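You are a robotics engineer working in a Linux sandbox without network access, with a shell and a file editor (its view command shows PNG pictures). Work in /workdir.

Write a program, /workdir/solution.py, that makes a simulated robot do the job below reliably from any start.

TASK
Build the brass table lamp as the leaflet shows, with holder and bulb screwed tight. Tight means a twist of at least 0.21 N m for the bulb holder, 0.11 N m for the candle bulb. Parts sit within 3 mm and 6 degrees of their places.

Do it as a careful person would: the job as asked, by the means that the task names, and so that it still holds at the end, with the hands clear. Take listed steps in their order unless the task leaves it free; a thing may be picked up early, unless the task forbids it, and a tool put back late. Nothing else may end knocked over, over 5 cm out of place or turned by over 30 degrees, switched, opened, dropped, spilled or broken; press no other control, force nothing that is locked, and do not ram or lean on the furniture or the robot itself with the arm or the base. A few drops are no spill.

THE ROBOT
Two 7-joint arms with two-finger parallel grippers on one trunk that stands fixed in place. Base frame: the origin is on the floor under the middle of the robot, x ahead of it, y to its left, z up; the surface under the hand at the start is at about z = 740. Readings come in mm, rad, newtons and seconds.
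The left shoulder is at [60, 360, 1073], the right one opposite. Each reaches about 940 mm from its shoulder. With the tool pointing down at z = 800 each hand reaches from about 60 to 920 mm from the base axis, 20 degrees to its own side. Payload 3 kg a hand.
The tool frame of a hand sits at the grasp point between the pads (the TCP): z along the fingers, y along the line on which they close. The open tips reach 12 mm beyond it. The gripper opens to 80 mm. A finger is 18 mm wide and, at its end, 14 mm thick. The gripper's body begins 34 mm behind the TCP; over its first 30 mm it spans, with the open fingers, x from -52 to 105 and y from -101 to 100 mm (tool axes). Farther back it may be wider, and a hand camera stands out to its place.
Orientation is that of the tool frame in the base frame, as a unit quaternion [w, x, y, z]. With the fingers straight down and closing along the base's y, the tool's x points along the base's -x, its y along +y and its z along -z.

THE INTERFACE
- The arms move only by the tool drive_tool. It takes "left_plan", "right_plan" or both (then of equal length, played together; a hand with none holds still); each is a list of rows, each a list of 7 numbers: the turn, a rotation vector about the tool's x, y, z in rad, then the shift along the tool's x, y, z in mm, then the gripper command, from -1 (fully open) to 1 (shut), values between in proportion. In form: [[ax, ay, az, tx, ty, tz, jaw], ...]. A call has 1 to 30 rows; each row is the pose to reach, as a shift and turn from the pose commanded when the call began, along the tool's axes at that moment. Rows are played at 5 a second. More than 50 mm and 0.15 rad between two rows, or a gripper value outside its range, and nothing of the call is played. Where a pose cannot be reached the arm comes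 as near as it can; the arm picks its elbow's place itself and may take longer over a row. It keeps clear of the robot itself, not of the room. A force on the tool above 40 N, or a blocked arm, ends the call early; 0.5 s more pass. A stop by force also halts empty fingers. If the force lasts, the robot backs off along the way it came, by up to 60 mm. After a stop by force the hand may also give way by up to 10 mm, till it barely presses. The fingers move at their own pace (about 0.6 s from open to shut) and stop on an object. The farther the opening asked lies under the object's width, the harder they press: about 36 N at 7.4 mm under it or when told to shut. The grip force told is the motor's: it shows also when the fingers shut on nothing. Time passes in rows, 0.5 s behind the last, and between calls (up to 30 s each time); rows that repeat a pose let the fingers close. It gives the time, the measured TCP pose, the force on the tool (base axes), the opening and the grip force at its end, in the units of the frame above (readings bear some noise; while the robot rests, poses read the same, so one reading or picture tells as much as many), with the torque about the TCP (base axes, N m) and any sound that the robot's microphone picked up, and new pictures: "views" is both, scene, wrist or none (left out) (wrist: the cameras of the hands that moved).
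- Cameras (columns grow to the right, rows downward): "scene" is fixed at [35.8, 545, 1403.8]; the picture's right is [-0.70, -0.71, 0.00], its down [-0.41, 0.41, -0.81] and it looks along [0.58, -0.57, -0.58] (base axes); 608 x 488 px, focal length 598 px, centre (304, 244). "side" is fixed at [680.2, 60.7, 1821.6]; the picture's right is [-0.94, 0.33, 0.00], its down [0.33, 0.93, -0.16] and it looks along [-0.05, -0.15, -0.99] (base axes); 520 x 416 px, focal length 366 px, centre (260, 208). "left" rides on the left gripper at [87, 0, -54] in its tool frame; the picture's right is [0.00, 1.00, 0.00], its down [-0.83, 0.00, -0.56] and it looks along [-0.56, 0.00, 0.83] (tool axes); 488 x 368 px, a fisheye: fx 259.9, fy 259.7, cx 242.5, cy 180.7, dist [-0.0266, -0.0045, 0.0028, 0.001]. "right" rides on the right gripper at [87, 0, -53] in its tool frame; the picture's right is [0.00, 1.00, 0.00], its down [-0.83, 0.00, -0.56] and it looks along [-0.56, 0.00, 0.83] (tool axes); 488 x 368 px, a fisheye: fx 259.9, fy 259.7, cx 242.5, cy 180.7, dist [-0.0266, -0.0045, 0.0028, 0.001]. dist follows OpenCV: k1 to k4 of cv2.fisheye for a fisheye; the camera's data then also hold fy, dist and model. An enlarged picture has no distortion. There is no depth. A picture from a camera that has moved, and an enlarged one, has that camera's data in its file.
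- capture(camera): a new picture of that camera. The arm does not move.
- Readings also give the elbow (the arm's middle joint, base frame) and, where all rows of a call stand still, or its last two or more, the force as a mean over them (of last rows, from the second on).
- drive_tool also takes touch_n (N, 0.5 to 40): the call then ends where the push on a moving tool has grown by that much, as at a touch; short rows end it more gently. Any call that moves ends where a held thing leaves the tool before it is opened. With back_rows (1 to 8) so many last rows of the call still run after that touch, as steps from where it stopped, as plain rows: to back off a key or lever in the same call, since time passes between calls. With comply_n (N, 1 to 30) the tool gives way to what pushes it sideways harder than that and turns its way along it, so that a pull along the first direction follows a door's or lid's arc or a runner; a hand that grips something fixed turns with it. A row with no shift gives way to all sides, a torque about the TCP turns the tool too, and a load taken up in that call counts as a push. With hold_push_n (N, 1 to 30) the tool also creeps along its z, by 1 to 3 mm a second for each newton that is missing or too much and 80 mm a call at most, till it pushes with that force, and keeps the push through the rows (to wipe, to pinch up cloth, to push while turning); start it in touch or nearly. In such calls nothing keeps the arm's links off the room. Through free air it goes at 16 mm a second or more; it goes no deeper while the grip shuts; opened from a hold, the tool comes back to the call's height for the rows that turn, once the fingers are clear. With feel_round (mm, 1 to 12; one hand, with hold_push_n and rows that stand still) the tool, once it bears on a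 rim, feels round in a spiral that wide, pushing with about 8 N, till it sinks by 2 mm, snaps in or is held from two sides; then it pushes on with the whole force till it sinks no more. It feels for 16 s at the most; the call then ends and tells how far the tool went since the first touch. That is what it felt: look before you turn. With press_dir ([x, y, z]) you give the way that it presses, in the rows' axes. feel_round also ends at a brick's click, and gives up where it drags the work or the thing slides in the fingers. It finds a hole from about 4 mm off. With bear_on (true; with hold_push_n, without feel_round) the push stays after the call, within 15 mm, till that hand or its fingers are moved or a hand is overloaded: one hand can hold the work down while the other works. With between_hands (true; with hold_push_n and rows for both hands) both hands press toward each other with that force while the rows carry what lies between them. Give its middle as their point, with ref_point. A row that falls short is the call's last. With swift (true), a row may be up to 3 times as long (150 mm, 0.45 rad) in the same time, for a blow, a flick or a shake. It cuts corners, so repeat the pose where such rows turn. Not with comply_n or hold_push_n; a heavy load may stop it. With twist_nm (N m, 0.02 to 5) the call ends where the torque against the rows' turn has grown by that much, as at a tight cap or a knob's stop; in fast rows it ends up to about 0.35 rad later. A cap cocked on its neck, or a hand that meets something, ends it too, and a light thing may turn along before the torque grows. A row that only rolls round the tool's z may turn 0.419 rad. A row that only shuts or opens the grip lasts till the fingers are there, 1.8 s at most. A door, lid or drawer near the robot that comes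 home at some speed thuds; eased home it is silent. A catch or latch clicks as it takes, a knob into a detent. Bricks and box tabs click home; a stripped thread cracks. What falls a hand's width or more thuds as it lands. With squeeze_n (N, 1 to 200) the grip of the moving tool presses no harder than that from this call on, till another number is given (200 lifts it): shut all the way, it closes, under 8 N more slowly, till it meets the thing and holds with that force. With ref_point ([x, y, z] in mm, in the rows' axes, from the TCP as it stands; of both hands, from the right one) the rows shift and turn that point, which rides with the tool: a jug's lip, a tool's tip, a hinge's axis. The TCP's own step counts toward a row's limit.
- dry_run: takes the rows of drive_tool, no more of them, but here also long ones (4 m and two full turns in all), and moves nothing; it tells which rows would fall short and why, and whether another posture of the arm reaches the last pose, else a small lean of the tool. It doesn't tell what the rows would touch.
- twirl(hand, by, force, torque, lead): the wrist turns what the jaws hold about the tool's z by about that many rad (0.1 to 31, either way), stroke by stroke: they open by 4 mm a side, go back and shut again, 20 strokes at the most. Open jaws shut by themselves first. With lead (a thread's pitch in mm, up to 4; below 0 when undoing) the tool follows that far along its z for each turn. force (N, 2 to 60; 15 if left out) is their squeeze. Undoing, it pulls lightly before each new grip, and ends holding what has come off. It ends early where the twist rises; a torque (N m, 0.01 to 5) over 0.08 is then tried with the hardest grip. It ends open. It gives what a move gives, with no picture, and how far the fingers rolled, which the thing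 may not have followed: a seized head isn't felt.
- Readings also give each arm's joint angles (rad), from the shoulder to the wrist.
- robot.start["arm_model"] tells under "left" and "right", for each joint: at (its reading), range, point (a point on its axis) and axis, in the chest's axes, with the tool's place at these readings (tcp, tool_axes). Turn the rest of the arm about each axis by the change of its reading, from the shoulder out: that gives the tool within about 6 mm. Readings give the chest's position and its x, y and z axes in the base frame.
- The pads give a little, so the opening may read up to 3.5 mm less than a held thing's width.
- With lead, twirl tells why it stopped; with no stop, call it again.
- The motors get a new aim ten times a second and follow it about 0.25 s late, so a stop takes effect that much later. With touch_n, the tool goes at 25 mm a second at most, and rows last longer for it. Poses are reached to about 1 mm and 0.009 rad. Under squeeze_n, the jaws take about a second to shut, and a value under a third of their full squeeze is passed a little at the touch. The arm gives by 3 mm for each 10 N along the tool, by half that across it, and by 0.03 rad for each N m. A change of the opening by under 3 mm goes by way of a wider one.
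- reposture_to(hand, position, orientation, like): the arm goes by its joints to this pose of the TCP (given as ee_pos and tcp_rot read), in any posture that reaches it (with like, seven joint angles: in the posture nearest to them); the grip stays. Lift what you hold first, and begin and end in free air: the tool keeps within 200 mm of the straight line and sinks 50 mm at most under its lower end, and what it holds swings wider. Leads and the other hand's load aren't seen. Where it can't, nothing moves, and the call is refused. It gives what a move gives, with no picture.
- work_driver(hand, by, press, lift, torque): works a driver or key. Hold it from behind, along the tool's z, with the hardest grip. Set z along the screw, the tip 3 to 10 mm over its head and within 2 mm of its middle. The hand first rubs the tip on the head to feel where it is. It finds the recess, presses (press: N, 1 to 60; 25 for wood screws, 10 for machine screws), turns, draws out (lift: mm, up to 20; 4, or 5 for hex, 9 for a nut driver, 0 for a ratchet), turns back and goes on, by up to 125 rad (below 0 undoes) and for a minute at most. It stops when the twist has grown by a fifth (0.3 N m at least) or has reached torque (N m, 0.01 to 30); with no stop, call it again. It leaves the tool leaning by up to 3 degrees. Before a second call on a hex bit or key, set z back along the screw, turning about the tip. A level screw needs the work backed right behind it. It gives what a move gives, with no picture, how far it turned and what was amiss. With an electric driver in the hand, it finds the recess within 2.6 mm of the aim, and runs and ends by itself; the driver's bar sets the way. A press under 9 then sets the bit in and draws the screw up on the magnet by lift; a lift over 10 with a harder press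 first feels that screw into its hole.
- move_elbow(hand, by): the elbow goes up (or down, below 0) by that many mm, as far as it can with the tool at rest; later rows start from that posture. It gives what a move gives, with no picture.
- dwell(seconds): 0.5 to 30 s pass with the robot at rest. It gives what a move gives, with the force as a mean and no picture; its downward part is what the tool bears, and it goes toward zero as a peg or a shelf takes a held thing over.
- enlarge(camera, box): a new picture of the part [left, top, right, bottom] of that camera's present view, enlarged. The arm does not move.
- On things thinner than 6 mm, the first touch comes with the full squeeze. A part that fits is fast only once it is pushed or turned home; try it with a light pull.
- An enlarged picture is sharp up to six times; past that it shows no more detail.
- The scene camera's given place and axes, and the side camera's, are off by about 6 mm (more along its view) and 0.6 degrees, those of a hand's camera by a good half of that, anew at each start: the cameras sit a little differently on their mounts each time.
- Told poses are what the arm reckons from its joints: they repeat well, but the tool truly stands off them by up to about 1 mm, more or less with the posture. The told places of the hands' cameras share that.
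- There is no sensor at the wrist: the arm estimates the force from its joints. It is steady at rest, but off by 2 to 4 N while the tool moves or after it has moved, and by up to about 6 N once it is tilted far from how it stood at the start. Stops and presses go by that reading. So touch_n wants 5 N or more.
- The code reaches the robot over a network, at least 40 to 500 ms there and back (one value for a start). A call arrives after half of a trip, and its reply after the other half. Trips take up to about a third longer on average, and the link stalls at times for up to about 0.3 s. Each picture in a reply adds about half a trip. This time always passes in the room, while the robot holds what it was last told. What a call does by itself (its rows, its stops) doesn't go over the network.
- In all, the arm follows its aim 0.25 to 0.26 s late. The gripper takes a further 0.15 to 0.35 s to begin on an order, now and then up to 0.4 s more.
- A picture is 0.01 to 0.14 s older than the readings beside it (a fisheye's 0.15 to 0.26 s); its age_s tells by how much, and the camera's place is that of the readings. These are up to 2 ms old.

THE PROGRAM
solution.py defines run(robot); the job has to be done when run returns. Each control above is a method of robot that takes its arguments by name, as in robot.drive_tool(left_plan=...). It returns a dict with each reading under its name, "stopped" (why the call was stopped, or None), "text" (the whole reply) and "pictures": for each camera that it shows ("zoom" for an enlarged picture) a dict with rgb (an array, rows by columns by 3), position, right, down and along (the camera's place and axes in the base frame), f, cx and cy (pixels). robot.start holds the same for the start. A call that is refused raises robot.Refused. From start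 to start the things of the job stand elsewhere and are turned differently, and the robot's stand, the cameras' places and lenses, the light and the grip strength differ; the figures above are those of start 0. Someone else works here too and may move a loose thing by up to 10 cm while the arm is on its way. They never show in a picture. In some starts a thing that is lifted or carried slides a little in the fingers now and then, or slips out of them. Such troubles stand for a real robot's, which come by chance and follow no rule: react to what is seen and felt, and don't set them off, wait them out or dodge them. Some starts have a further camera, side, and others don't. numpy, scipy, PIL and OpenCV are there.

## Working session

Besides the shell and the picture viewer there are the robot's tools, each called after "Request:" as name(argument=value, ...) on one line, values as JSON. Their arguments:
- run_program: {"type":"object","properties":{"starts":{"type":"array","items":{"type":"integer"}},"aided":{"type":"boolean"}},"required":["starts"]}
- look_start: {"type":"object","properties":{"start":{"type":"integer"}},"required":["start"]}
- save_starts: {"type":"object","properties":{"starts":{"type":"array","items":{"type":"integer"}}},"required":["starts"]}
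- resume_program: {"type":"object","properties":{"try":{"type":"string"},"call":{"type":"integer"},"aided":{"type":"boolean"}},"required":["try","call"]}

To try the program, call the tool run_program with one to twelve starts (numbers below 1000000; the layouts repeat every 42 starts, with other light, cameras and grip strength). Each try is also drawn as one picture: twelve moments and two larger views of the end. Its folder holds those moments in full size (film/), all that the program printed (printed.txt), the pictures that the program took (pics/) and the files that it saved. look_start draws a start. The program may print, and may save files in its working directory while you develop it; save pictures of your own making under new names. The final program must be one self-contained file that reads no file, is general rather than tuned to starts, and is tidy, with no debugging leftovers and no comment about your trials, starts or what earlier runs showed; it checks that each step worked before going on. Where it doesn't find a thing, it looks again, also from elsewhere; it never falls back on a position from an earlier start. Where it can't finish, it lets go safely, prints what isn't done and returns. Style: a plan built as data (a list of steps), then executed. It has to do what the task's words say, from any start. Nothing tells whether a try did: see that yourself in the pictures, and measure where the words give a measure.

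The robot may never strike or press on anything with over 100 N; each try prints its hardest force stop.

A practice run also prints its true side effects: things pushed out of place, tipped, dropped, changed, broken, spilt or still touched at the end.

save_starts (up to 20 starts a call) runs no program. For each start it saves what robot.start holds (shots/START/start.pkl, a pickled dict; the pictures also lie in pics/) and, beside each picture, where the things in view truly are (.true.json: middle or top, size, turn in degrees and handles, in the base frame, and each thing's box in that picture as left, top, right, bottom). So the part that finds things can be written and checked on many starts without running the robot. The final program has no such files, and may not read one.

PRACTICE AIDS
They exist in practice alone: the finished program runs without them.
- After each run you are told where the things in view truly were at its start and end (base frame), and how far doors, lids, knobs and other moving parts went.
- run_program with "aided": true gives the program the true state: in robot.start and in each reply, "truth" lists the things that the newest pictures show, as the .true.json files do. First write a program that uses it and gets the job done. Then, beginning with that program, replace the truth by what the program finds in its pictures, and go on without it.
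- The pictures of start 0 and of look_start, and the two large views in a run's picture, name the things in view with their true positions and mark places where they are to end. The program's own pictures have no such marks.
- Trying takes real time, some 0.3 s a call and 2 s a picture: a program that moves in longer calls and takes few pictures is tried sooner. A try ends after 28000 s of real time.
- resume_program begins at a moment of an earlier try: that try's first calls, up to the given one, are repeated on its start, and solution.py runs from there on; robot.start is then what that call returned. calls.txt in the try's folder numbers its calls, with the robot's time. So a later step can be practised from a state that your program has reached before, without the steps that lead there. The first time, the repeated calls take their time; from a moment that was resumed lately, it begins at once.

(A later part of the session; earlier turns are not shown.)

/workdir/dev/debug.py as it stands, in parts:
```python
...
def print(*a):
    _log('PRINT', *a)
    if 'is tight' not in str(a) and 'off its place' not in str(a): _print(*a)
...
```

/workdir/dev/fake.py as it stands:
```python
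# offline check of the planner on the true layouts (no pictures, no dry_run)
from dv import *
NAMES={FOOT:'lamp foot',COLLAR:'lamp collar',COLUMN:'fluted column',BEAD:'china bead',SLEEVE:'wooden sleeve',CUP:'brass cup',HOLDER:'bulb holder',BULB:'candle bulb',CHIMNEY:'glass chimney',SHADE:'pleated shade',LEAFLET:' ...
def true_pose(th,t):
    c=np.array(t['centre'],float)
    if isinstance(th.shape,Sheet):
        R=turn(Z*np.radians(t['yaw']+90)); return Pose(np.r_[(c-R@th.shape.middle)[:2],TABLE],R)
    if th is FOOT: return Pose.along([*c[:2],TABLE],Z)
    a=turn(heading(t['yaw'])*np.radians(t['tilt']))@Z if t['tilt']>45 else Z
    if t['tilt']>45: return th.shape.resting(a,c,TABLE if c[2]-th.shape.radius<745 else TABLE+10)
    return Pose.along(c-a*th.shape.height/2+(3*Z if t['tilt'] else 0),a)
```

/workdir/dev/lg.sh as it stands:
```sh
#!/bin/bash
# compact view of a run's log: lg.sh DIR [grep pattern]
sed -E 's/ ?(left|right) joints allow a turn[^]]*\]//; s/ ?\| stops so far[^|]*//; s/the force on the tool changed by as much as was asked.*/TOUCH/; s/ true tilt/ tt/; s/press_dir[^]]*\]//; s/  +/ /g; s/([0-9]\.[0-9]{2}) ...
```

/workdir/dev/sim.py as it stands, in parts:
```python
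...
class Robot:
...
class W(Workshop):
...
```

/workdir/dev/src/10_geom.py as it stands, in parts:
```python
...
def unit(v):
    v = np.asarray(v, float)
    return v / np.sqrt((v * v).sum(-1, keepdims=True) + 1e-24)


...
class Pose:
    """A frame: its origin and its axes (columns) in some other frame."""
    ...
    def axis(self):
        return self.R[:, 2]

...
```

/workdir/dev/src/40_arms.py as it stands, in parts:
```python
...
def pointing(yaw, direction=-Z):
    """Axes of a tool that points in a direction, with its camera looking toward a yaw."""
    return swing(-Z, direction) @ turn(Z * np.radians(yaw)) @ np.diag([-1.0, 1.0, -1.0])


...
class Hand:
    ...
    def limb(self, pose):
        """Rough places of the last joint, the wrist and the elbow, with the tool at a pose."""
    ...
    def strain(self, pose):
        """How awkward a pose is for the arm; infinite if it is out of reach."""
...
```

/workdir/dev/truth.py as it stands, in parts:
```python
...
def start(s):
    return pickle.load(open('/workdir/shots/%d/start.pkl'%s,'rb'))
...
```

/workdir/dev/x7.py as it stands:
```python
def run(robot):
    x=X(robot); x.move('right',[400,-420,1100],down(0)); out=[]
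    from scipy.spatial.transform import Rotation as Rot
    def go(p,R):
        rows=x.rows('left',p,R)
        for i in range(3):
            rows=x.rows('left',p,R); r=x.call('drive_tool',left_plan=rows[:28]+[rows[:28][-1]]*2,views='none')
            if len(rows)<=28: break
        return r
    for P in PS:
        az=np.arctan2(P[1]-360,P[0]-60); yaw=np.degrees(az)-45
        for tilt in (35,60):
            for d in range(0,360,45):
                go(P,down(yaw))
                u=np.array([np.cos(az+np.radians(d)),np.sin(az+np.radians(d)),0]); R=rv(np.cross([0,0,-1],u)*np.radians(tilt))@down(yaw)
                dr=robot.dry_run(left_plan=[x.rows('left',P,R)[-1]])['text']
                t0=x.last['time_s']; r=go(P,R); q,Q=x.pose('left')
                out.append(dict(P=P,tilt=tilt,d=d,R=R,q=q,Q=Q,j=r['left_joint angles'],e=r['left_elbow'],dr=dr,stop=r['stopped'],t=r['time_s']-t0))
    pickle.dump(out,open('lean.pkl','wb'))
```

```bash
cd /workdir/dev; for d in ../runs/019_start* ../runs/020_start*; do echo -n "$(basename $d|cut -c2-3,10-):"; grep -m1 squeeze_n $d/log.txt | sed -E 's/.*\} \[[^,]*,[^,]*, ([0-9.]+)\] F .* gap ([0-9.]+).*/\1,\2/' | tr '\n' ' '; grep -m1 ' held \[' $d/log.txt | sed -E 's/.*held (\[[^]]*\]).*gap ([0-9.]+).*/\1 \2/' | tr '\n' ' '; echo; done | paste - - ; grep squeeze_n ../runs/020_start11/log.txt | cut -c1-150; sed -n 228,240p ../runs/020_start11/calls.txt; ls ../runs/020_start11/pics | sed -n 1,400p | wc -l
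```

```text
190:768.8,25.5   82  136.3    pick 0.7s left [473.6 159.9 768.4] yaw -70 lean 0 held [ 0.  0. 18.] [0. 0.] open 41 gaps [ 5.2 16.4 20. ] 	1916:768.2,27.2   83  164.5    pick 0.7s left [700.6 146.2 768.2] yaw -60 lean 0 held [ 0.  0. 18.] [0. 0.] open 41 gaps [ 5.2 16.2 20. ] 
1918:767.5,27.4   81  128.7    pick 3.4s right [743.7 -54.7 768. ] yaw 130 lean 10 held [-1.6  0.  17.9] [9.9 0. ] open 41 gaps [ 4.6  7.7 14.5] 	192:769.6,24.9   83  132.5    pick 0.8s left [492.1 218.8 769. ] yaw -60 lean 0 held [ 0.  0. 18.] [0. 0.] open 41 gaps [ 5.2  7.  17. ] 
1922:770.1,25.1   83  140.9    pick 0.6s left [687.2 396.9 768.4] yaw -40 lean 0 held [ 0.  0. 18.] [0. 0.] open 41 gaps [ 5.2 16.4 20. ] 	1925:769.2,25.5   82  129.1    pick 1.1s left [377.5  46.2 769.1] yaw -90 lean 0 held [ 0.  0. 18.] [0. 0.] open 41 gaps [ 5.2 17.1 20. ] 
193:768.5,26.9   82  145.9    pick 1.5s left [578.6 234.4 768.5] yaw -110 lean 10 held [ 1.6  0.  17.9] [-9.9  0. ] open 41 gaps [ 4.6 15.  20. ] 	1932:767.8,27.3   85  144.9    pick 1.2s right [425.5  76.8 768. ] yaw 90 lean 0 held [ 0.  0. 18.] [0. 0.] open 41 gaps [ 5.2  6.  16. ] 
1936:769.5,25.3   82  138.5    pick 1.9s left [792.3  31.8 767.3] yaw -60 lean 20 held [ 3.1  0.  17.5] [-19.6   0. ] open 41 gaps [3.8 8.5 9.5] 	194:768.3,27.3   82  147.8    pick 0.7s left [623.5 332.8 768.3] yaw -50 lean 0 held [ 0.  0. 18.] [0. 0.] open 41 gaps [ 5.2 16.3 20. ] 
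195:768.7,27.2   83  132.2    pick 0.8s left [791.7 155.6 768.6] yaw 20 lean 0 held [ 0.  0. 18.] [0. 0.] open 41 gaps [ 5.2 15.7 16.6] 	199:768.6,27.6   81  135.2    pick 1.4s right [758.1  -5.7 768.5] yaw 50 lean 10 held [ 1.6  0.  17.9] [-9.9  0. ] open 41 gaps [ 4.6 15.1 15.2] 
2011:768.2,27.3   83  153.5    pick 0.9s left [721.5 238.3 768.4] yaw -30 lean 0 held [ 0.  0. 18.] [0. 0.] open 41 gaps [ 5.2 16.4 20. ] 	2012:768.7,25.5   83  166.4    pick 0.9s left [779.2 151.7 768.4] yaw -60 lean 0 held [ 0.  0. 18.] [0. 0.] open 41 gaps [ 5.2 16.4 20. ] 
2013:769.2,27.0   83  145.4    pick 0.7s left [372.6 172.3 768.5] yaw -80 lean 0 held [ 0.  0. 18.] [0. 0.] open 41 gaps [ 5.2 16.5 20. ] 	2015:768.8,25.2   83  161.6    pick 0.8s left [379.4 200.3 768.5] yaw -70 lean 0 held [ 0.  0. 18.] [0. 0.] open 41 gaps [ 5.2 16.5 20. ] 
2016:769.0,26.8   83  181.8    pick 0.8s left [700.4 146.  768.2] yaw -60 lean 0 held [ 0.  0. 18.] [0. 0.] open 41 gaps [ 5.2 16.2 20. ] 	2018:768.3,27.1   81  149.2    pick 3.5s right [743.8 -55.  768.3] yaw 130 lean 10 held [-1.6  0.  17.9] [9.9 0. ] open 41 gaps [ 4.6  7.4 14.9] 
2019:769.9,25.3   83  166.4    pick 1.0s left [840.9 422.  768.6] yaw 0 lean 10 held [ 1.6  0.  17.9] [-9.9  0. ] open 41 gaps [ 4.6 15.2 20. ] 	202:770.0,24.9   83  142.2    pick 0.8s left [492.2 218.8 769.1] yaw -60 lean 0 held [ 0.  0. 18.] [0. 0.] open 41 gaps [ 5.2  7.1 17.1] 
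2022:769.9,25.1   83  155.9    pick 0.7s left [687.3 397.  768.6] yaw -40 lean 0 held [ 0.  0. 18.] [0. 0.] open 41 gaps [ 5.2 16.6 20. ] 	2036:768.0,27.2   82  171.9    pick 1.6s left [792.7  32.  767.9] yaw -70 lean 20 held [ 3.1  0.  17.5] [-19.6   0. ] open 41 gaps [ 3.6 13.2 13.4] 
205:769.3,25.2   83  145.5    pick 1.0s left [791.8 155.5 768.8] yaw -140 lean 0 held [ 0.  0. 18.] [0. 0.] open 41 gaps [ 5.2 13.9 16.3] 	206:768.9,27.0   83  161.2    pick 1.4s left [371.5   9.  768.7] yaw -90 lean 0 held [ 0.  0. 18.] [0. 0.] open 41 gaps [ 5.2 16.7 19.4] 
  92  174.3    drive_tool {'squeeze_n': 35.0} [721.6, 238.2, 768.2] F [0.8, 0.5, 0.5] gap 27.3 
 177  326.0    drive_tool {'squeeze_n': 35.0} [602.9, 192.9, 778.1] F [-0.2, 0.5, 0.7] gap 27.3 
 235  428.5    drive_tool {'squeeze_n': 35.0} [604.0, 193.3, 778.4] F [-0.6, 0.9, 1.0] gap 27.4 
 278  500.6    drive_tool {'squeeze_n': 35.0} [603.9, 194.4, 778.9] F [-1.4, 1.4, 0.3] gap 27.3 
 320  571.5    drive_tool {'squeeze_n': 35.0} [603.8, 194.2, 778.8] F [0.5, 1.7, 1.1] gap 27.0 
228 416.6 s dry_run
229 417.8 s drive_tool
230 421.9 s drive_tool
231 422.1 s enlarge
232 423.6 s drive_tool
233 425.7 s drive_tool
234 427.0 s drive_tool
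235 428.5 s drive_tool
236 430.1 s drive_tool
237 431.0 s drive_tool
238 434.9 s drive_tool
239 435.1 s capture
240 438.1 s drive_tool
282
```

```bash
cd /workdir/dev; ls ../runs/007_start1/*collar*png ../runs/007_start1/*cup*png; python3 - <<'E'
import cv2,glob,numpy as np
fs=sorted(glob.glob('/workdir/runs/007_start1/*collar*side.png')+glob.glob('/workdir/runs/007_start1/*collar*own.png'))
cv2.imwrite('m.png',np.hstack([cv2.resize(cv2.imread(f),(600,600)) for f in fs]))
E
```

```text
../runs/007_start1/collar_own.png
../runs/007_start1/collar_side.png
../runs/007_start1/collar_under.png
../runs/007_start1/cup_own.png
../runs/007_start1/cup_side.png
../runs/007_start1/cup_under.png
```

View /workdir/dev/m.png

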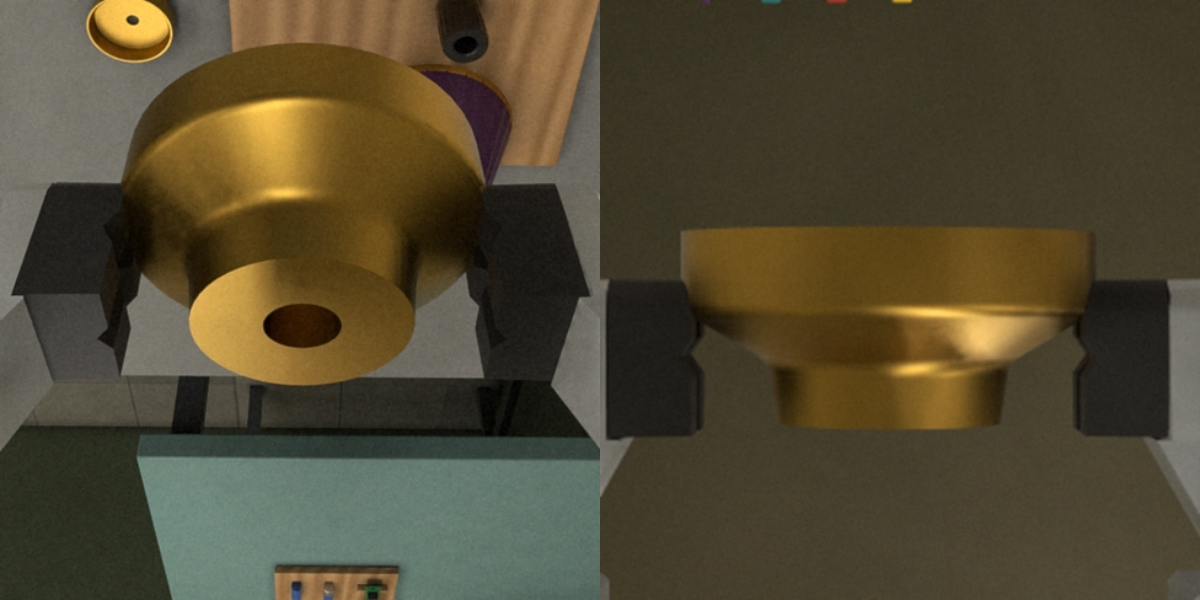

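```bash
cd /workdir/dev; echo == 16; ./lg.sh ../runs/020_start16 . 260 | awk '/do Slide the bead/{p=1} p{print; n++} n>26{exit}' | grep -v "recheck\|match_outline\|sightings\|confirm"; echo == 19;  ./lg.sh ../runs/020_start19 . 260 | awk '/do Set the shade/{p=1} p{print; n++} n>24{exit}' | grep -v "recheck\|match_outline\|sightings\|confirm"
```

```text
== 16
 153 312.5 do Slide the bead on
 166 332.8 identify 6.2s score 0.60 bead at [368.3 268.3 756.2] tilt 94.5 | err [ 0.3 0.3 -0.8] tt 94
 166 332.8 grasp bead 
 167 332.8 pick 3.6s left [365.8 267.9 761.6] yaw 8 lean 25 held [0. 0. 6.] [53.8 0. ] open 50 gaps [4. 6.8 7.2]
 170 353.1 drive_tool {} [375.5, 271.5, 829.4] F [-0.4, 1.2, -0.6] gap 50.0 left hand out of reach, approached as far as the arm can: row 2 (row 2: joint 3, 4 at its end (1 is at the shoulder); short by 4.0 mm and 0.05 rad)
 170 353.1 PRINT Slide the bead on: the left arm did not get through.
 170 353.1 back_off
 172 355.6 dry left hand would fall short: row 2 (row 2: joint 5, 6 at its end (1 is at the shoulder); short by 3.0 mm and 0.07 rad; an
 173 355.6 dry left hand would fall short: row 1, 2 (row 1: joint 3, 6 at its end (1 is at the shoulder); short by 21.0 mm and 0.14 rad
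 174 355.6 dry left hand would fall short: row 2 (row 2: joint 5, 6 at its end (1 is at the shoulder); short by 47.0 mm and 0.62 rad; 
 175 355.6 dry left hand would fall short: row 1, 2 (row 1: joint 3, 6 at its end (1 is at the shoulder); short by 22.0 mm and 0.19 ra
 176 355.6 dry left hand would fall short: row 2 (row 2: joint 6, 7 at its end (1 is at the shoulder); short by 5.0 mm and 0.12 rad; a
 177 355.6 dry left hand would fall short: row 2 (row 2: joint 6, 7 at its end (1 is at the shoulder); short by 9.0 mm and 0.26 rad; a
 178 355.6 dry left hand would fall short: row 2 (row 2: joint 5, 6, 7 at its end (1 is at the shoulder); short by 38.0 mm and 0.36 ra
 179 355.6 dry left hand would fall short: row 1 (row 1: joint 5, 6 at its end (1 is at the shoulder); short by 89.0 mm and 0.40 rad; 
 180 355.6 dry left hand would fall short: row 2 (row 2: joint 6, 7 at its end (1 is at the shoulder); short by 41.0 mm and 0.52 rad; 
 181 355.6 dry left hand would fall short: row 1, 2 (row 1: joint 5, 6 at its end (1 is at the shoulder); short by 9.0 mm and 0.05 rad
 182 355.6 dry left hand would fall short: row 1, 2 (row 1: joint 5, 6, 7 at its end (1 is at the shoulder); short by 9.0 mm and 0.07 r
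 183 355.6 dry left hand would fall short: row 2, 3 (row 2: joint 6, 7 at its end (1 is at the shoulder); short by 5.0 mm and 0.24 rad
 184 355.6 dry left hand would fall short: row 2, 3 (row 2: joint 6, 7 at its end (1 is at the shoulder); short by 3.0 mm and 0.12 rad
 185 355.6 dry left hand would fall short: row 2, 3 (row 2: joint 6, 7 at its end (1 is at the shoulder); short by 6.0 mm and 0.36 rad
 186 355.6 dry left hand would fall short: row 2 (row 2: joint 6, 7 at its end (1 is at the shoulder); short by 13.0 mm and 0.55 rad; 
 187 355.6 dry left hand would fall short: row 2, 3 (row 2: joint 6, 7 at its end (1 is at the shoulder); short by 21.0 mm and 0.45 ra
 188 355.6 dry left hand would fall short: row 2, 3 (row 2: joint 6, 7 at its end (1 is at the shoulder); short by 18.0 mm and 0.36 ra
== 19
 473 1063.6 do Set the shade on the chimney
 486 1084.4 identify 3.0s score 0.65 shade at [ 809.7 -213.4 794. ] tilt 5.7 | err [-0.3 0.6 1. ] tt 6
 486 1084.4 grasp shade 
 487 1084.4 pick 1.4s right [ 811.8 -217. 835.8] yaw 112 lean 6 held [ 0. 0. 42.] [0. 0.] open 30 gaps [ 4.3 20. 20. ]
 490 1095.3 fit_pose 0.1s score 0.61 shade at [ 810.1 -213.7 793.9] tilt 5.7 | err [0.1 0.3 0.9] tt 6
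 491 1097.3 sink 
 492 1099.5 sunk [ 811.9 -216.9 836. ] short 0.2 F [-1.3 1.3 1.1]
 498 1107.6 measure_foot right 
 500 1111.5 drive_tool {} [811.7, -217.0, 1084.7] F [-0.3, 0.3, -0.4] gap 15.9 right hand out of reach, approached as far as the arm can: row 9 (row 9: joint 1 at its end (1 is at the shoulder); short by 16.0 mm and 0.0 rad)
 500 1111.5 PRINT Set the shade on the chimney: drive_tool was refused: row 1 steps farther than a row can; nothing moved.
 500 1111.5 back_off
 501 1111.5 measure_foot right 
 503 1114.0 drive_tool {} [810.9, -216.7, 1089.1] F [-0.9, 0.8, 1.0] gap 15.9 right hand out of reach, approached as far as the arm can: row 1 (row 1: joint 1 at its end (1 is at the shoulder); short by 16.0 mm and 0.0 rad)
 503 1114.0 PRINT Set the shade on the chimney: the right arm did not get through.
 503 1114.0 back_off
 504 1114.0 measure_foot right 
 506 1115.9 drive_tool {} [809.3, -217.1, 1092.2] F [-1.3, -0.5, -0.1] gap 15.9 right hand out of reach, approached as far as the arm can: row 1 (row 1: joint 1 at its end (1 is at the shoulder); short by 17.0 mm and 0.0 rad)
 506 1115.9 PRINT Set the shade on the chimney: the right arm did not get through.
 506 1115.9 back_off
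 507 1115.9 measure_foot right 
 509 1117.7 drive_tool {} [808.2, -216.4, 1094.7] F [0.0, 1.1, 0.6] gap 15.9 right hand out of reach, approached as far as the arm can: row 1 (row 1: joint 1 at its end (1 is at the shoulder); short by 17.0 mm and 0.0 rad)
 509 1117.7 PRINT Set the shade on the chimney: the right arm did not get through.
 509 1117.7 back_off
```

```bash
cd /workdir/dev; for s in 16 13 19 2; do echo "== $s"; grep -E ' held \[.* j |measure_grip' ../runs/020_start$s/log.txt | sed -E 's/.*measure_grip (.).*/\1/; s/.* j (\[.*\])/\1/; s/\.//g; s/ +/ /g' | paste - - | tr '\n' ' '; echo; done; grep -h "out of reach" ../runs/019_start*/log.txt ../runs/020_start*/log.txt | sed -E 's/.*(left|right) hand out of reach, approached as far as the arm can//' | cut -c1-100 | sort | uniq -c | sort -rn | head -12; for d in ../runs/020_start*; do echo -n "$(grep -c ' dry ' $d/log.txt) "; done; echo; grep -h "dry " ../runs/020_start16/log.txt | head -2 | cut -c1-400; ./lg.sh ../runs/020_start16 'drive_tool' 330 | sed -n '/353.1/,$p' | head -5
```

```text
== 16
l	[-34 36 73 119 -42 57 -19] l	[-34 31 72 118 -36 57 -23] 
== 13
l	[ 41 -6 8 145 1 41 -52] l	[ 25 -9 23 144 5 44 -55] l	[ 16 -5 33 145 5 39 -55] l	[-10 -8 59 145 11 39 -59] r	[-35 -4 87 143 22 33 -67] r	[-34 -10 86 138 14 44 -58] r	[-18 -13 70 136 16 50 -60] l	[-62 40 122 131 -34 76 -24] r	[-63 25 122 125 -22 70 -30] 
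== 19
l	[-43 30 69 124 -29 43 -37] l	[-36 27 67 118 -30 55 -34] l	[-12 18 40 120 -16 47 -44] l	[ 2 16 25 120 -9 46 -48] r	[-93 -54 118 87 50 70 -64] l	[-39 21 63 129 -2 31 -57] r	[-90 -56 109 84 53 78 -64] l	[-17 4 44 109 -3 68 -52] r	[-100 -38 124 74 31 83 -54] 
== 2
l	[ -2 42 40 85 -29 64 -36] l	[ -25 71 65 76 10 73 -103] l	[ 12 37 22 87 -16 59 -43] r	[-104 -49 122 95 66 53 -67] l	[ 16 36 16 87 -11 58 -45] r	[-113 -43 142 111 59 55 -144] r	[-144 -70 137 63 117 122 -123] r	[-104 -72 94 73 72 92 -77] l	[ 18 30 15 72 -8 79 -47] r	[-114 -50 114 61 44 92 -67] 
      7 : row 1 (row 1: joint 5, 6 at its end (1 is at the shoulder); short by 13.0 mm and 0.0 rad)
      4 : row 2 (row 2: joint 5, 6 at its end (1 is at the shoulder); short by 22.0 mm and 0.087 rad)
      2 : row 1 (row 1: joint 1 at its end (1 is at the shoulder); short by 17.0 mm and 0.0 rad)
      1 : row 9 (row 9: joint 1 at its end (1 is at the shoulder); short by 16.0 mm and 0.0 rad)
      1 : row 4 (row 4: joint 5, 6 at its end (1 is at the shoulder); short by 22.0 mm and 0.07 rad)
      1 : row 2 (row 2: joint 5, 6 at its end (1 is at the shoulder); short by 38.0 mm and 0.07 rad)
      1 : row 2 (row 2: joint 5, 6 at its end (1 is at the shoulder); short by 32.0 mm and 0.07 rad)
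      1 : row 2 (row 2: joint 5, 6 at its end (1 is at the shoulder); short by 31.0 mm and 0.07 rad)
      1 : row 2 (row 2: joint 5, 6 at its end (1 is at the shoulder); short by 23.0 mm and 0.087 rad)
      1 : row 2 (row 2: joint 5, 6 at its end (1 is at the shoulder); short by 23.0 mm and 0.07 rad)
      1 : row 2 (row 2: joint 3, 4 at its end (1 is at the shoulder); short by 4.0 mm and 0.052 rad)
      1 : row 1 (row 1: joint 5, 6 at its end (1 is at the shoulder); short by 9.0 mm and 0.017 rad)
0 0 0 0 32 0 0 0 1 0 0 49 
 172  355.6    dry left hand would fall short: row 2 (row 2: joint 5, 6 at its end (1 is at the shoulder); short by 3.0 mm and 0.07 rad; an
 173  355.6    dry left hand would fall short: row 1, 2 (row 1: joint 3, 6 at its end (1 is at the shoulder); short by 21.0 mm and 0.14 rad
 170 353.1 drive_tool {} [375.5, 271.5, 829.4] F [-0.4, 1.2, -0.6] gap 50.0 left hand out of reach, approached as far as the arm can: row 2 (row 2: joint 3, 4 at its end (1 is at the shoulder); short by 4.0 mm and 0.05 rad)
 204 372.4 drive_tool {} [408.1, 294.5, 934.5] F [-0.4, 2.0, -0.7] gap 50.0 left hand out of reach, approached as far as the arm can: row 4 (row 4: joint 5, 6 at its end (1 is at the shoulder); short by 22.0 mm and 0.07 rad)
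 205 373.5 drive_tool {} [408.7, 295.8, 940.1] F [-0.3, 1.0, 0.2] gap 50.0 left hand out of reach, approached as far as the arm can: row 1 (row 1: joint 5, 6 at its end (1 is at the shoulder); short by 9.0 mm and 0.01 rad)
 206 374.9 drive_tool {} [410.1, 295.8, 941.0] F [0.0, 2.4, -1.4] gap 50.0 left hand out of reach, approached as far as the arm can: row 2 (row 2: joint 5, 6 at its end (1 is at the shoulder); short by 23.0 mm and 0.08 rad)
 207 376.0 drive_tool {} [410.0, 295.8, 941.0] F [-0.2, 2.3, -1.0] gap 50.0 left hand out of reach, approached as far as the arm can: row 1 (row 1: joint 5, 6 at its end (1 is at the shoulder); short by 14.0 mm and 0.0 rad)
```

View /workdir/runs/020_start16/film.png

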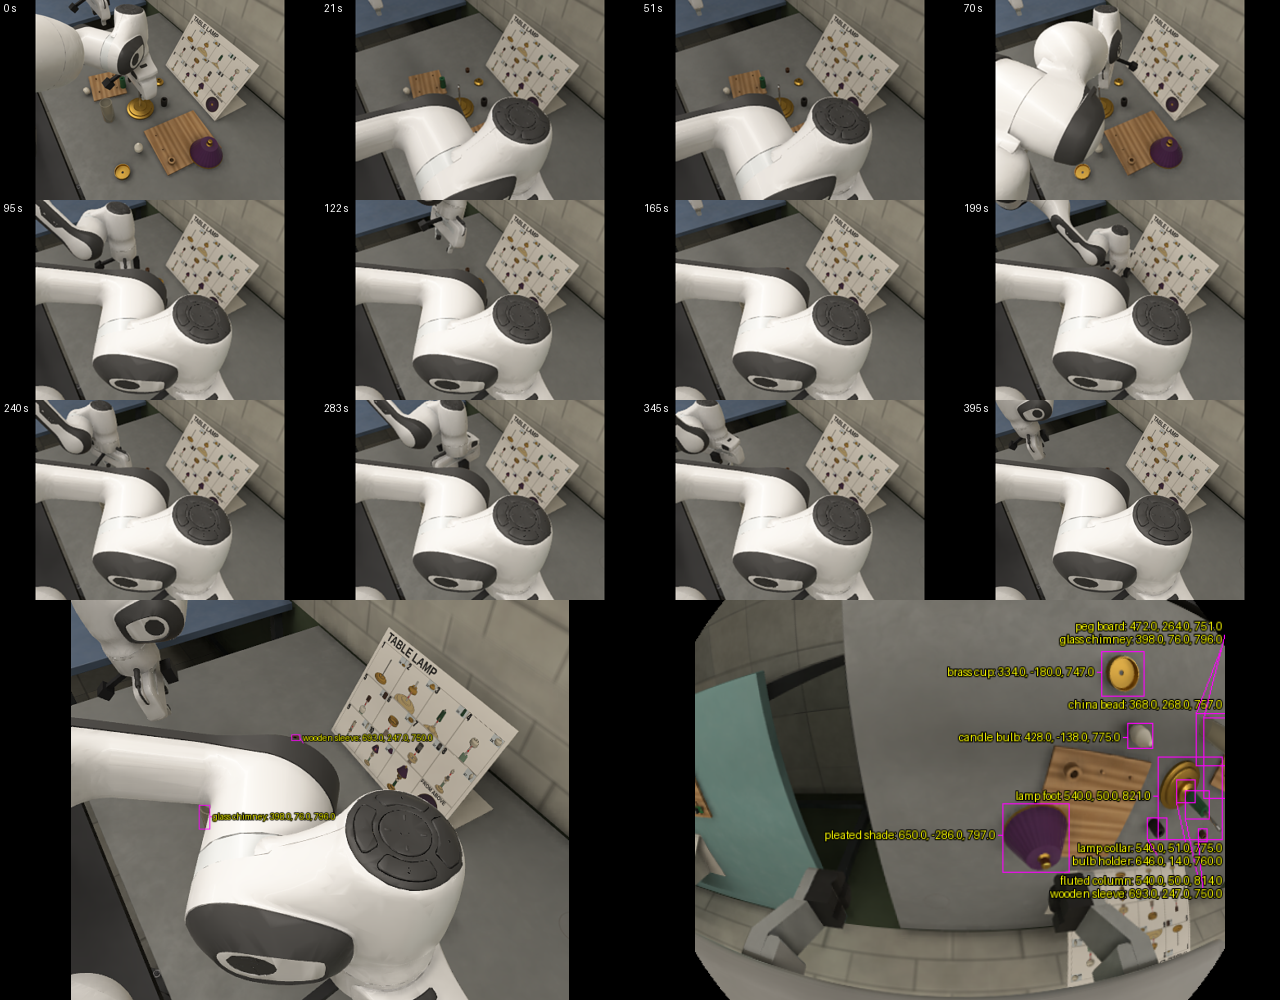

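```bash
cd /workdir/dev; export OMP_NUM_THREADS=1; cat > t33.py <<'E'
from sim import *
R=Robot(16); w=W(R); h=w.hands[0]
def rep(p):
    last,wrist,elbow=h.limb(p); hinge=unit(np.cross(Z,wrist-h.shoulder))
    print(p.p,p.axis,'span %.0f'%np.linalg.norm(wrist-h.shoulder),'bend %.2f'%(p.axis@np.cross(hinge,unit(wrist-elbow))),'side %.2f'%(p.axis@hinge),'strain %.2f'%h.strain(p))
ax=unit(np.array([368.3,268.3,756.2])-[365.8,267.9,761.6])
for z in (762,830,900): rep(Pose(np.array([365.8,267.9,z]),pointing(8,ax)))
for x in (280,310,340,380,420):
  for z in (760,900): rep(Pose(np.array([x,300.,z]),pointing(0)))
print(np.degrees(start(0)['left_joint angles']),np.degrees(start(5)['left_joint angles']),np.degrees(start(5)['right_joint angles']))
E
python3 t33.py; echo == 36; ./lg.sh ../runs/020_start36 'pick|sunk|PRINT|identify' 200 | sed -n '/chimney at/,$p' | head -14; echo == 6;  ./lg.sh ../runs/020_start6 'pick|sunk|PRINT|identify|fit_pose.*foot|fit_held|feel|mounted' 200 | sed -n '/identify.*column/,/identify.*bead/p' | head -30
```

```text
[365.8 267.9 762. ] [ 0.42  0.07 -0.91] span 221 bend -0.51 side 0.20 strain 1.51
[365.8 267.9 830. ] [ 0.42  0.07 -0.91] span 182 bend -0.25 side 0.20 strain inf
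[365.8 267.9 900. ] [ 0.42  0.07 -0.91] span 163 bend 0.15 side 0.20 strain inf
[280. 300. 760.] [ 0.  0. -1.] span 176 bend -0.04 side 0.00 strain inf
[280. 300. 900.] [ 0.  0. -1.] span 144 bend 0.77 side 0.00 strain inf
[310. 300. 760.] [ 0.  0. -1.] span 200 bend 0.03 side 0.00 strain inf
[310. 300. 900.] [ 0.  0. -1.] span 173 bend 0.72 side 0.00 strain inf
[340. 300. 760.] [ 0.  0. -1.] span 225 bend 0.10 side 0.00 strain 0.05
[340. 300. 900.] [ 0.  0. -1.] span 201 bend 0.69 side 0.00 strain inf
[380. 300. 760.] [ 0.  0. -1.] span 260 bend 0.18 side 0.00 strain 0.05
[380. 300. 900.] [ 0.  0. -1.] span 240 bend 0.67 side 0.00 strain 0.05
[420. 300. 760.] [ 0.  0. -1.] span 297 bend 0.25 side 0.00 strain 0.04
[420. 300. 900.] [ 0.  0. -1.] span 279 bend 0.67 side 0.00 strain 0.04
[ 16.1   -8.88   5.21 132.01   0.97  56.78  20.68] [  2.92 -16.27   1.38 141.58   0.52  54.72   3.9 ] [ 15.41   8.31   5.61 113.1   -0.97  58.61  21.49]
== 36
 448 922.6 identify 2.8s score 0.63 chimney at [848.3 -91.4 763.5] tilt 90.1 | err [ 0.3 -0.4 -0.5] tt 90
 449 922.6 pick 3.3s right [ 843.2 -134.7 772.3] yaw 86 lean 14 held [-41.4 0. 16.3] [56.4 0. ] open 64 gaps [6.6 7. 7.2]
 454 937.4 sunk [ 843.4 -133.4 789.2] short 16.9 F [ 0.6 -0.7 0.9]
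 454 937.4 PRINT Stand the chimney in the cup: the fingers met something beside the chimney.
 467 953.2 identify 2.8s score 0.63 chimney at [848.3 -91.4 763.6] tilt 90.1 | err [ 0.3 -0.4 -0.4] tt 90
 468 953.2 pick 1.9s right [ 843.1 -134.6 772.4] yaw 86 lean 14 held [-41.4 0. 16.3] [56.4 0. ] open 64 gaps [6.8 7. 7.4]
 473 968.1 sunk [ 844. -132.8 784.4] short 12.0 F [0.7 0.9 0.4]
 473 968.1 PRINT Stand the chimney in the cup: the fingers met something beside the chimney.
 486 984.0 identify 3.2s score 0.65 chimney at [848.2 -91.4 763.5] tilt 90.0 | err [ 0.2 -0.4 -0.5] tt 90
 487 984.0 pick 1.9s right [ 843.1 -134.6 772.2] yaw 86 lean 14 held [-41.4 0. 16.3] [56.4 0. ] open 64 gaps [6.6 7. 7.3]
 492 999.3 sunk [ 843.3 -133.7 782.5] short 10.3 F [ 0.3 -0.2 1.4]
 492 999.3 PRINT Stand the chimney in the cup: the fingers met something beside the chimney.
 505 1015.1 identify 2.4s score 0.64 chimney at [848.4 -91.5 763.5] tilt 90.1 | err [ 0.4 -0.5 -0.5] tt 90
 506 1015.1 pick 1.8s right [ 843.2 -134.8 772.2] yaw 86 lean 14 held [-41.4 0. 16.3] [56.4 0. ] open 64 gaps [6.6 7. 7.2]
== 6
 259 420.9 identify 2.6s score 0.81 column at [539.3 414.1 752.9] tilt 92.1 | err [ 0.3 0.1 -0.1] tt 92
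 260 420.9 pick 3.3s left [544.5 434.8 760.6] yaw -104 lean 22 held [-16.9 0. 15.2] [53.8 0. ] open 41 gaps [ 5.9 7. 20. ]
 265 436.4 sunk [544.8 435.8 760.4] short -0.2 F [ 0.6 -1.4 -0.2]
 277 453.8 fit_pose 0.2s score 0.54 foot at [585.3 60.7 820.5] tilt 0.0 | err [-0.7 0.7 -0.5] tt 0
 280 463.2 fit_held 0.3s score 0.79 column at [585.4 61. 948.6] tilt 3.8 | err [-0.6 0. 0.6] tt 4
 284 474.1 sunk [584.7 54.2 841.6] short 8.9 F [ 0.7 -0.3 3. ]
 285 481.9 drive_tool {'hold_push_n': 7, 'feel_round': 4, '} [584.0, 54.1, 841.4] F [1.7, -0.8, 1.6] gap 24.1 the left tool went since the first touch: [-0.5, 0.4, -0.2] | stopped in row 3 (left hand)
 286 483.1 sunk [584. 54.1 841.4] short 8.7 F [ 1. -2.3 2.6]
 286 483.1 PRINT Slide the column on, narrow end up: the column does not go down into place.
 292 494.8 fit_pose 0.1s score 0.55 foot at [585. 60.4 820.5] tilt 0.0 | err [-1. 0.4 -0.5] tt 0
 295 504.2 fit_held 0.2s score 0.73 column at [585.1 61. 945.4] tilt 0.5 | err [0.1 0. 1.4] tt 0
 298 513.6 sunk [584.7 52.7 841.7] short 5.2 F [ 2.7 -1.2 2.8]
 306 526.5 fit_pose 0.3s score 0.60 foot at [585.5 60.4 820.5] tilt 0.0 | err [-0.5 0.4 -0.5] tt 0
 306 526.5 fit_pose 0.1s score 0.60 foot at [585.5 60.4 820.5] tilt 0.0 | err [-0.5 0.4 -0.5] tt 0
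 306 526.5 fit_mounted 0.1s score 0.65 column at [585.7 59.2 812.9] tilt 0.1 | err [-0.3 0.2 -1.1] tt 0
 318 541.6 identify 9.8s score 0.70 bead at [742.3 54. 752.2] tilt 0.0 | err [ 0.3 -0. -0.8] tt 0
```

```bash
cd /workdir; ls dev dev/src; wc -l dev/src/*.py
```

```text
dev:
a.out
b.out
build.sh
cs.py
debug.py
dv.py
fake.py
fitprof.py
gt.pkl
gt.py
lg.sh
m.png
mont.py
mounts.pkl
prof.out
prof0.py
prof1.py
sim.out
sim.py
src
sub.py
t1.py
t10.py
t11.py
t12.py
t13.py
t14.py
t2.py
t20.py
t21.py
t22.py
t23.py
t24.py
t25.py
t26.py
t27.py
t28.py
t29.py
t3.py
t30.py
t31.py
t32.py
t33.py
t4.py
t5.py
t6.py
t7.py
t8.py
t9.py
tq.py
truth.py
v1_solution.py
x1.py
x2.py
x3.py
x4.py
x5.py
x6.py
x7.py
xlib.py

dev/src:
00_head.py
10_geom.py
15_things.py
20_view.py
30_find.py
40_arms.py
50_plan.py
60_work.py
70_run.py
   57 dev/src/00_head.py
  251 dev/src/10_geom.py
   51 dev/src/15_things.py
  208 dev/src/20_view.py
  184 dev/src/30_find.py
  245 dev/src/40_arms.py
  219 dev/src/50_plan.py
  525 dev/src/60_work.py
   25 dev/src/70_run.py
 1765 total
```

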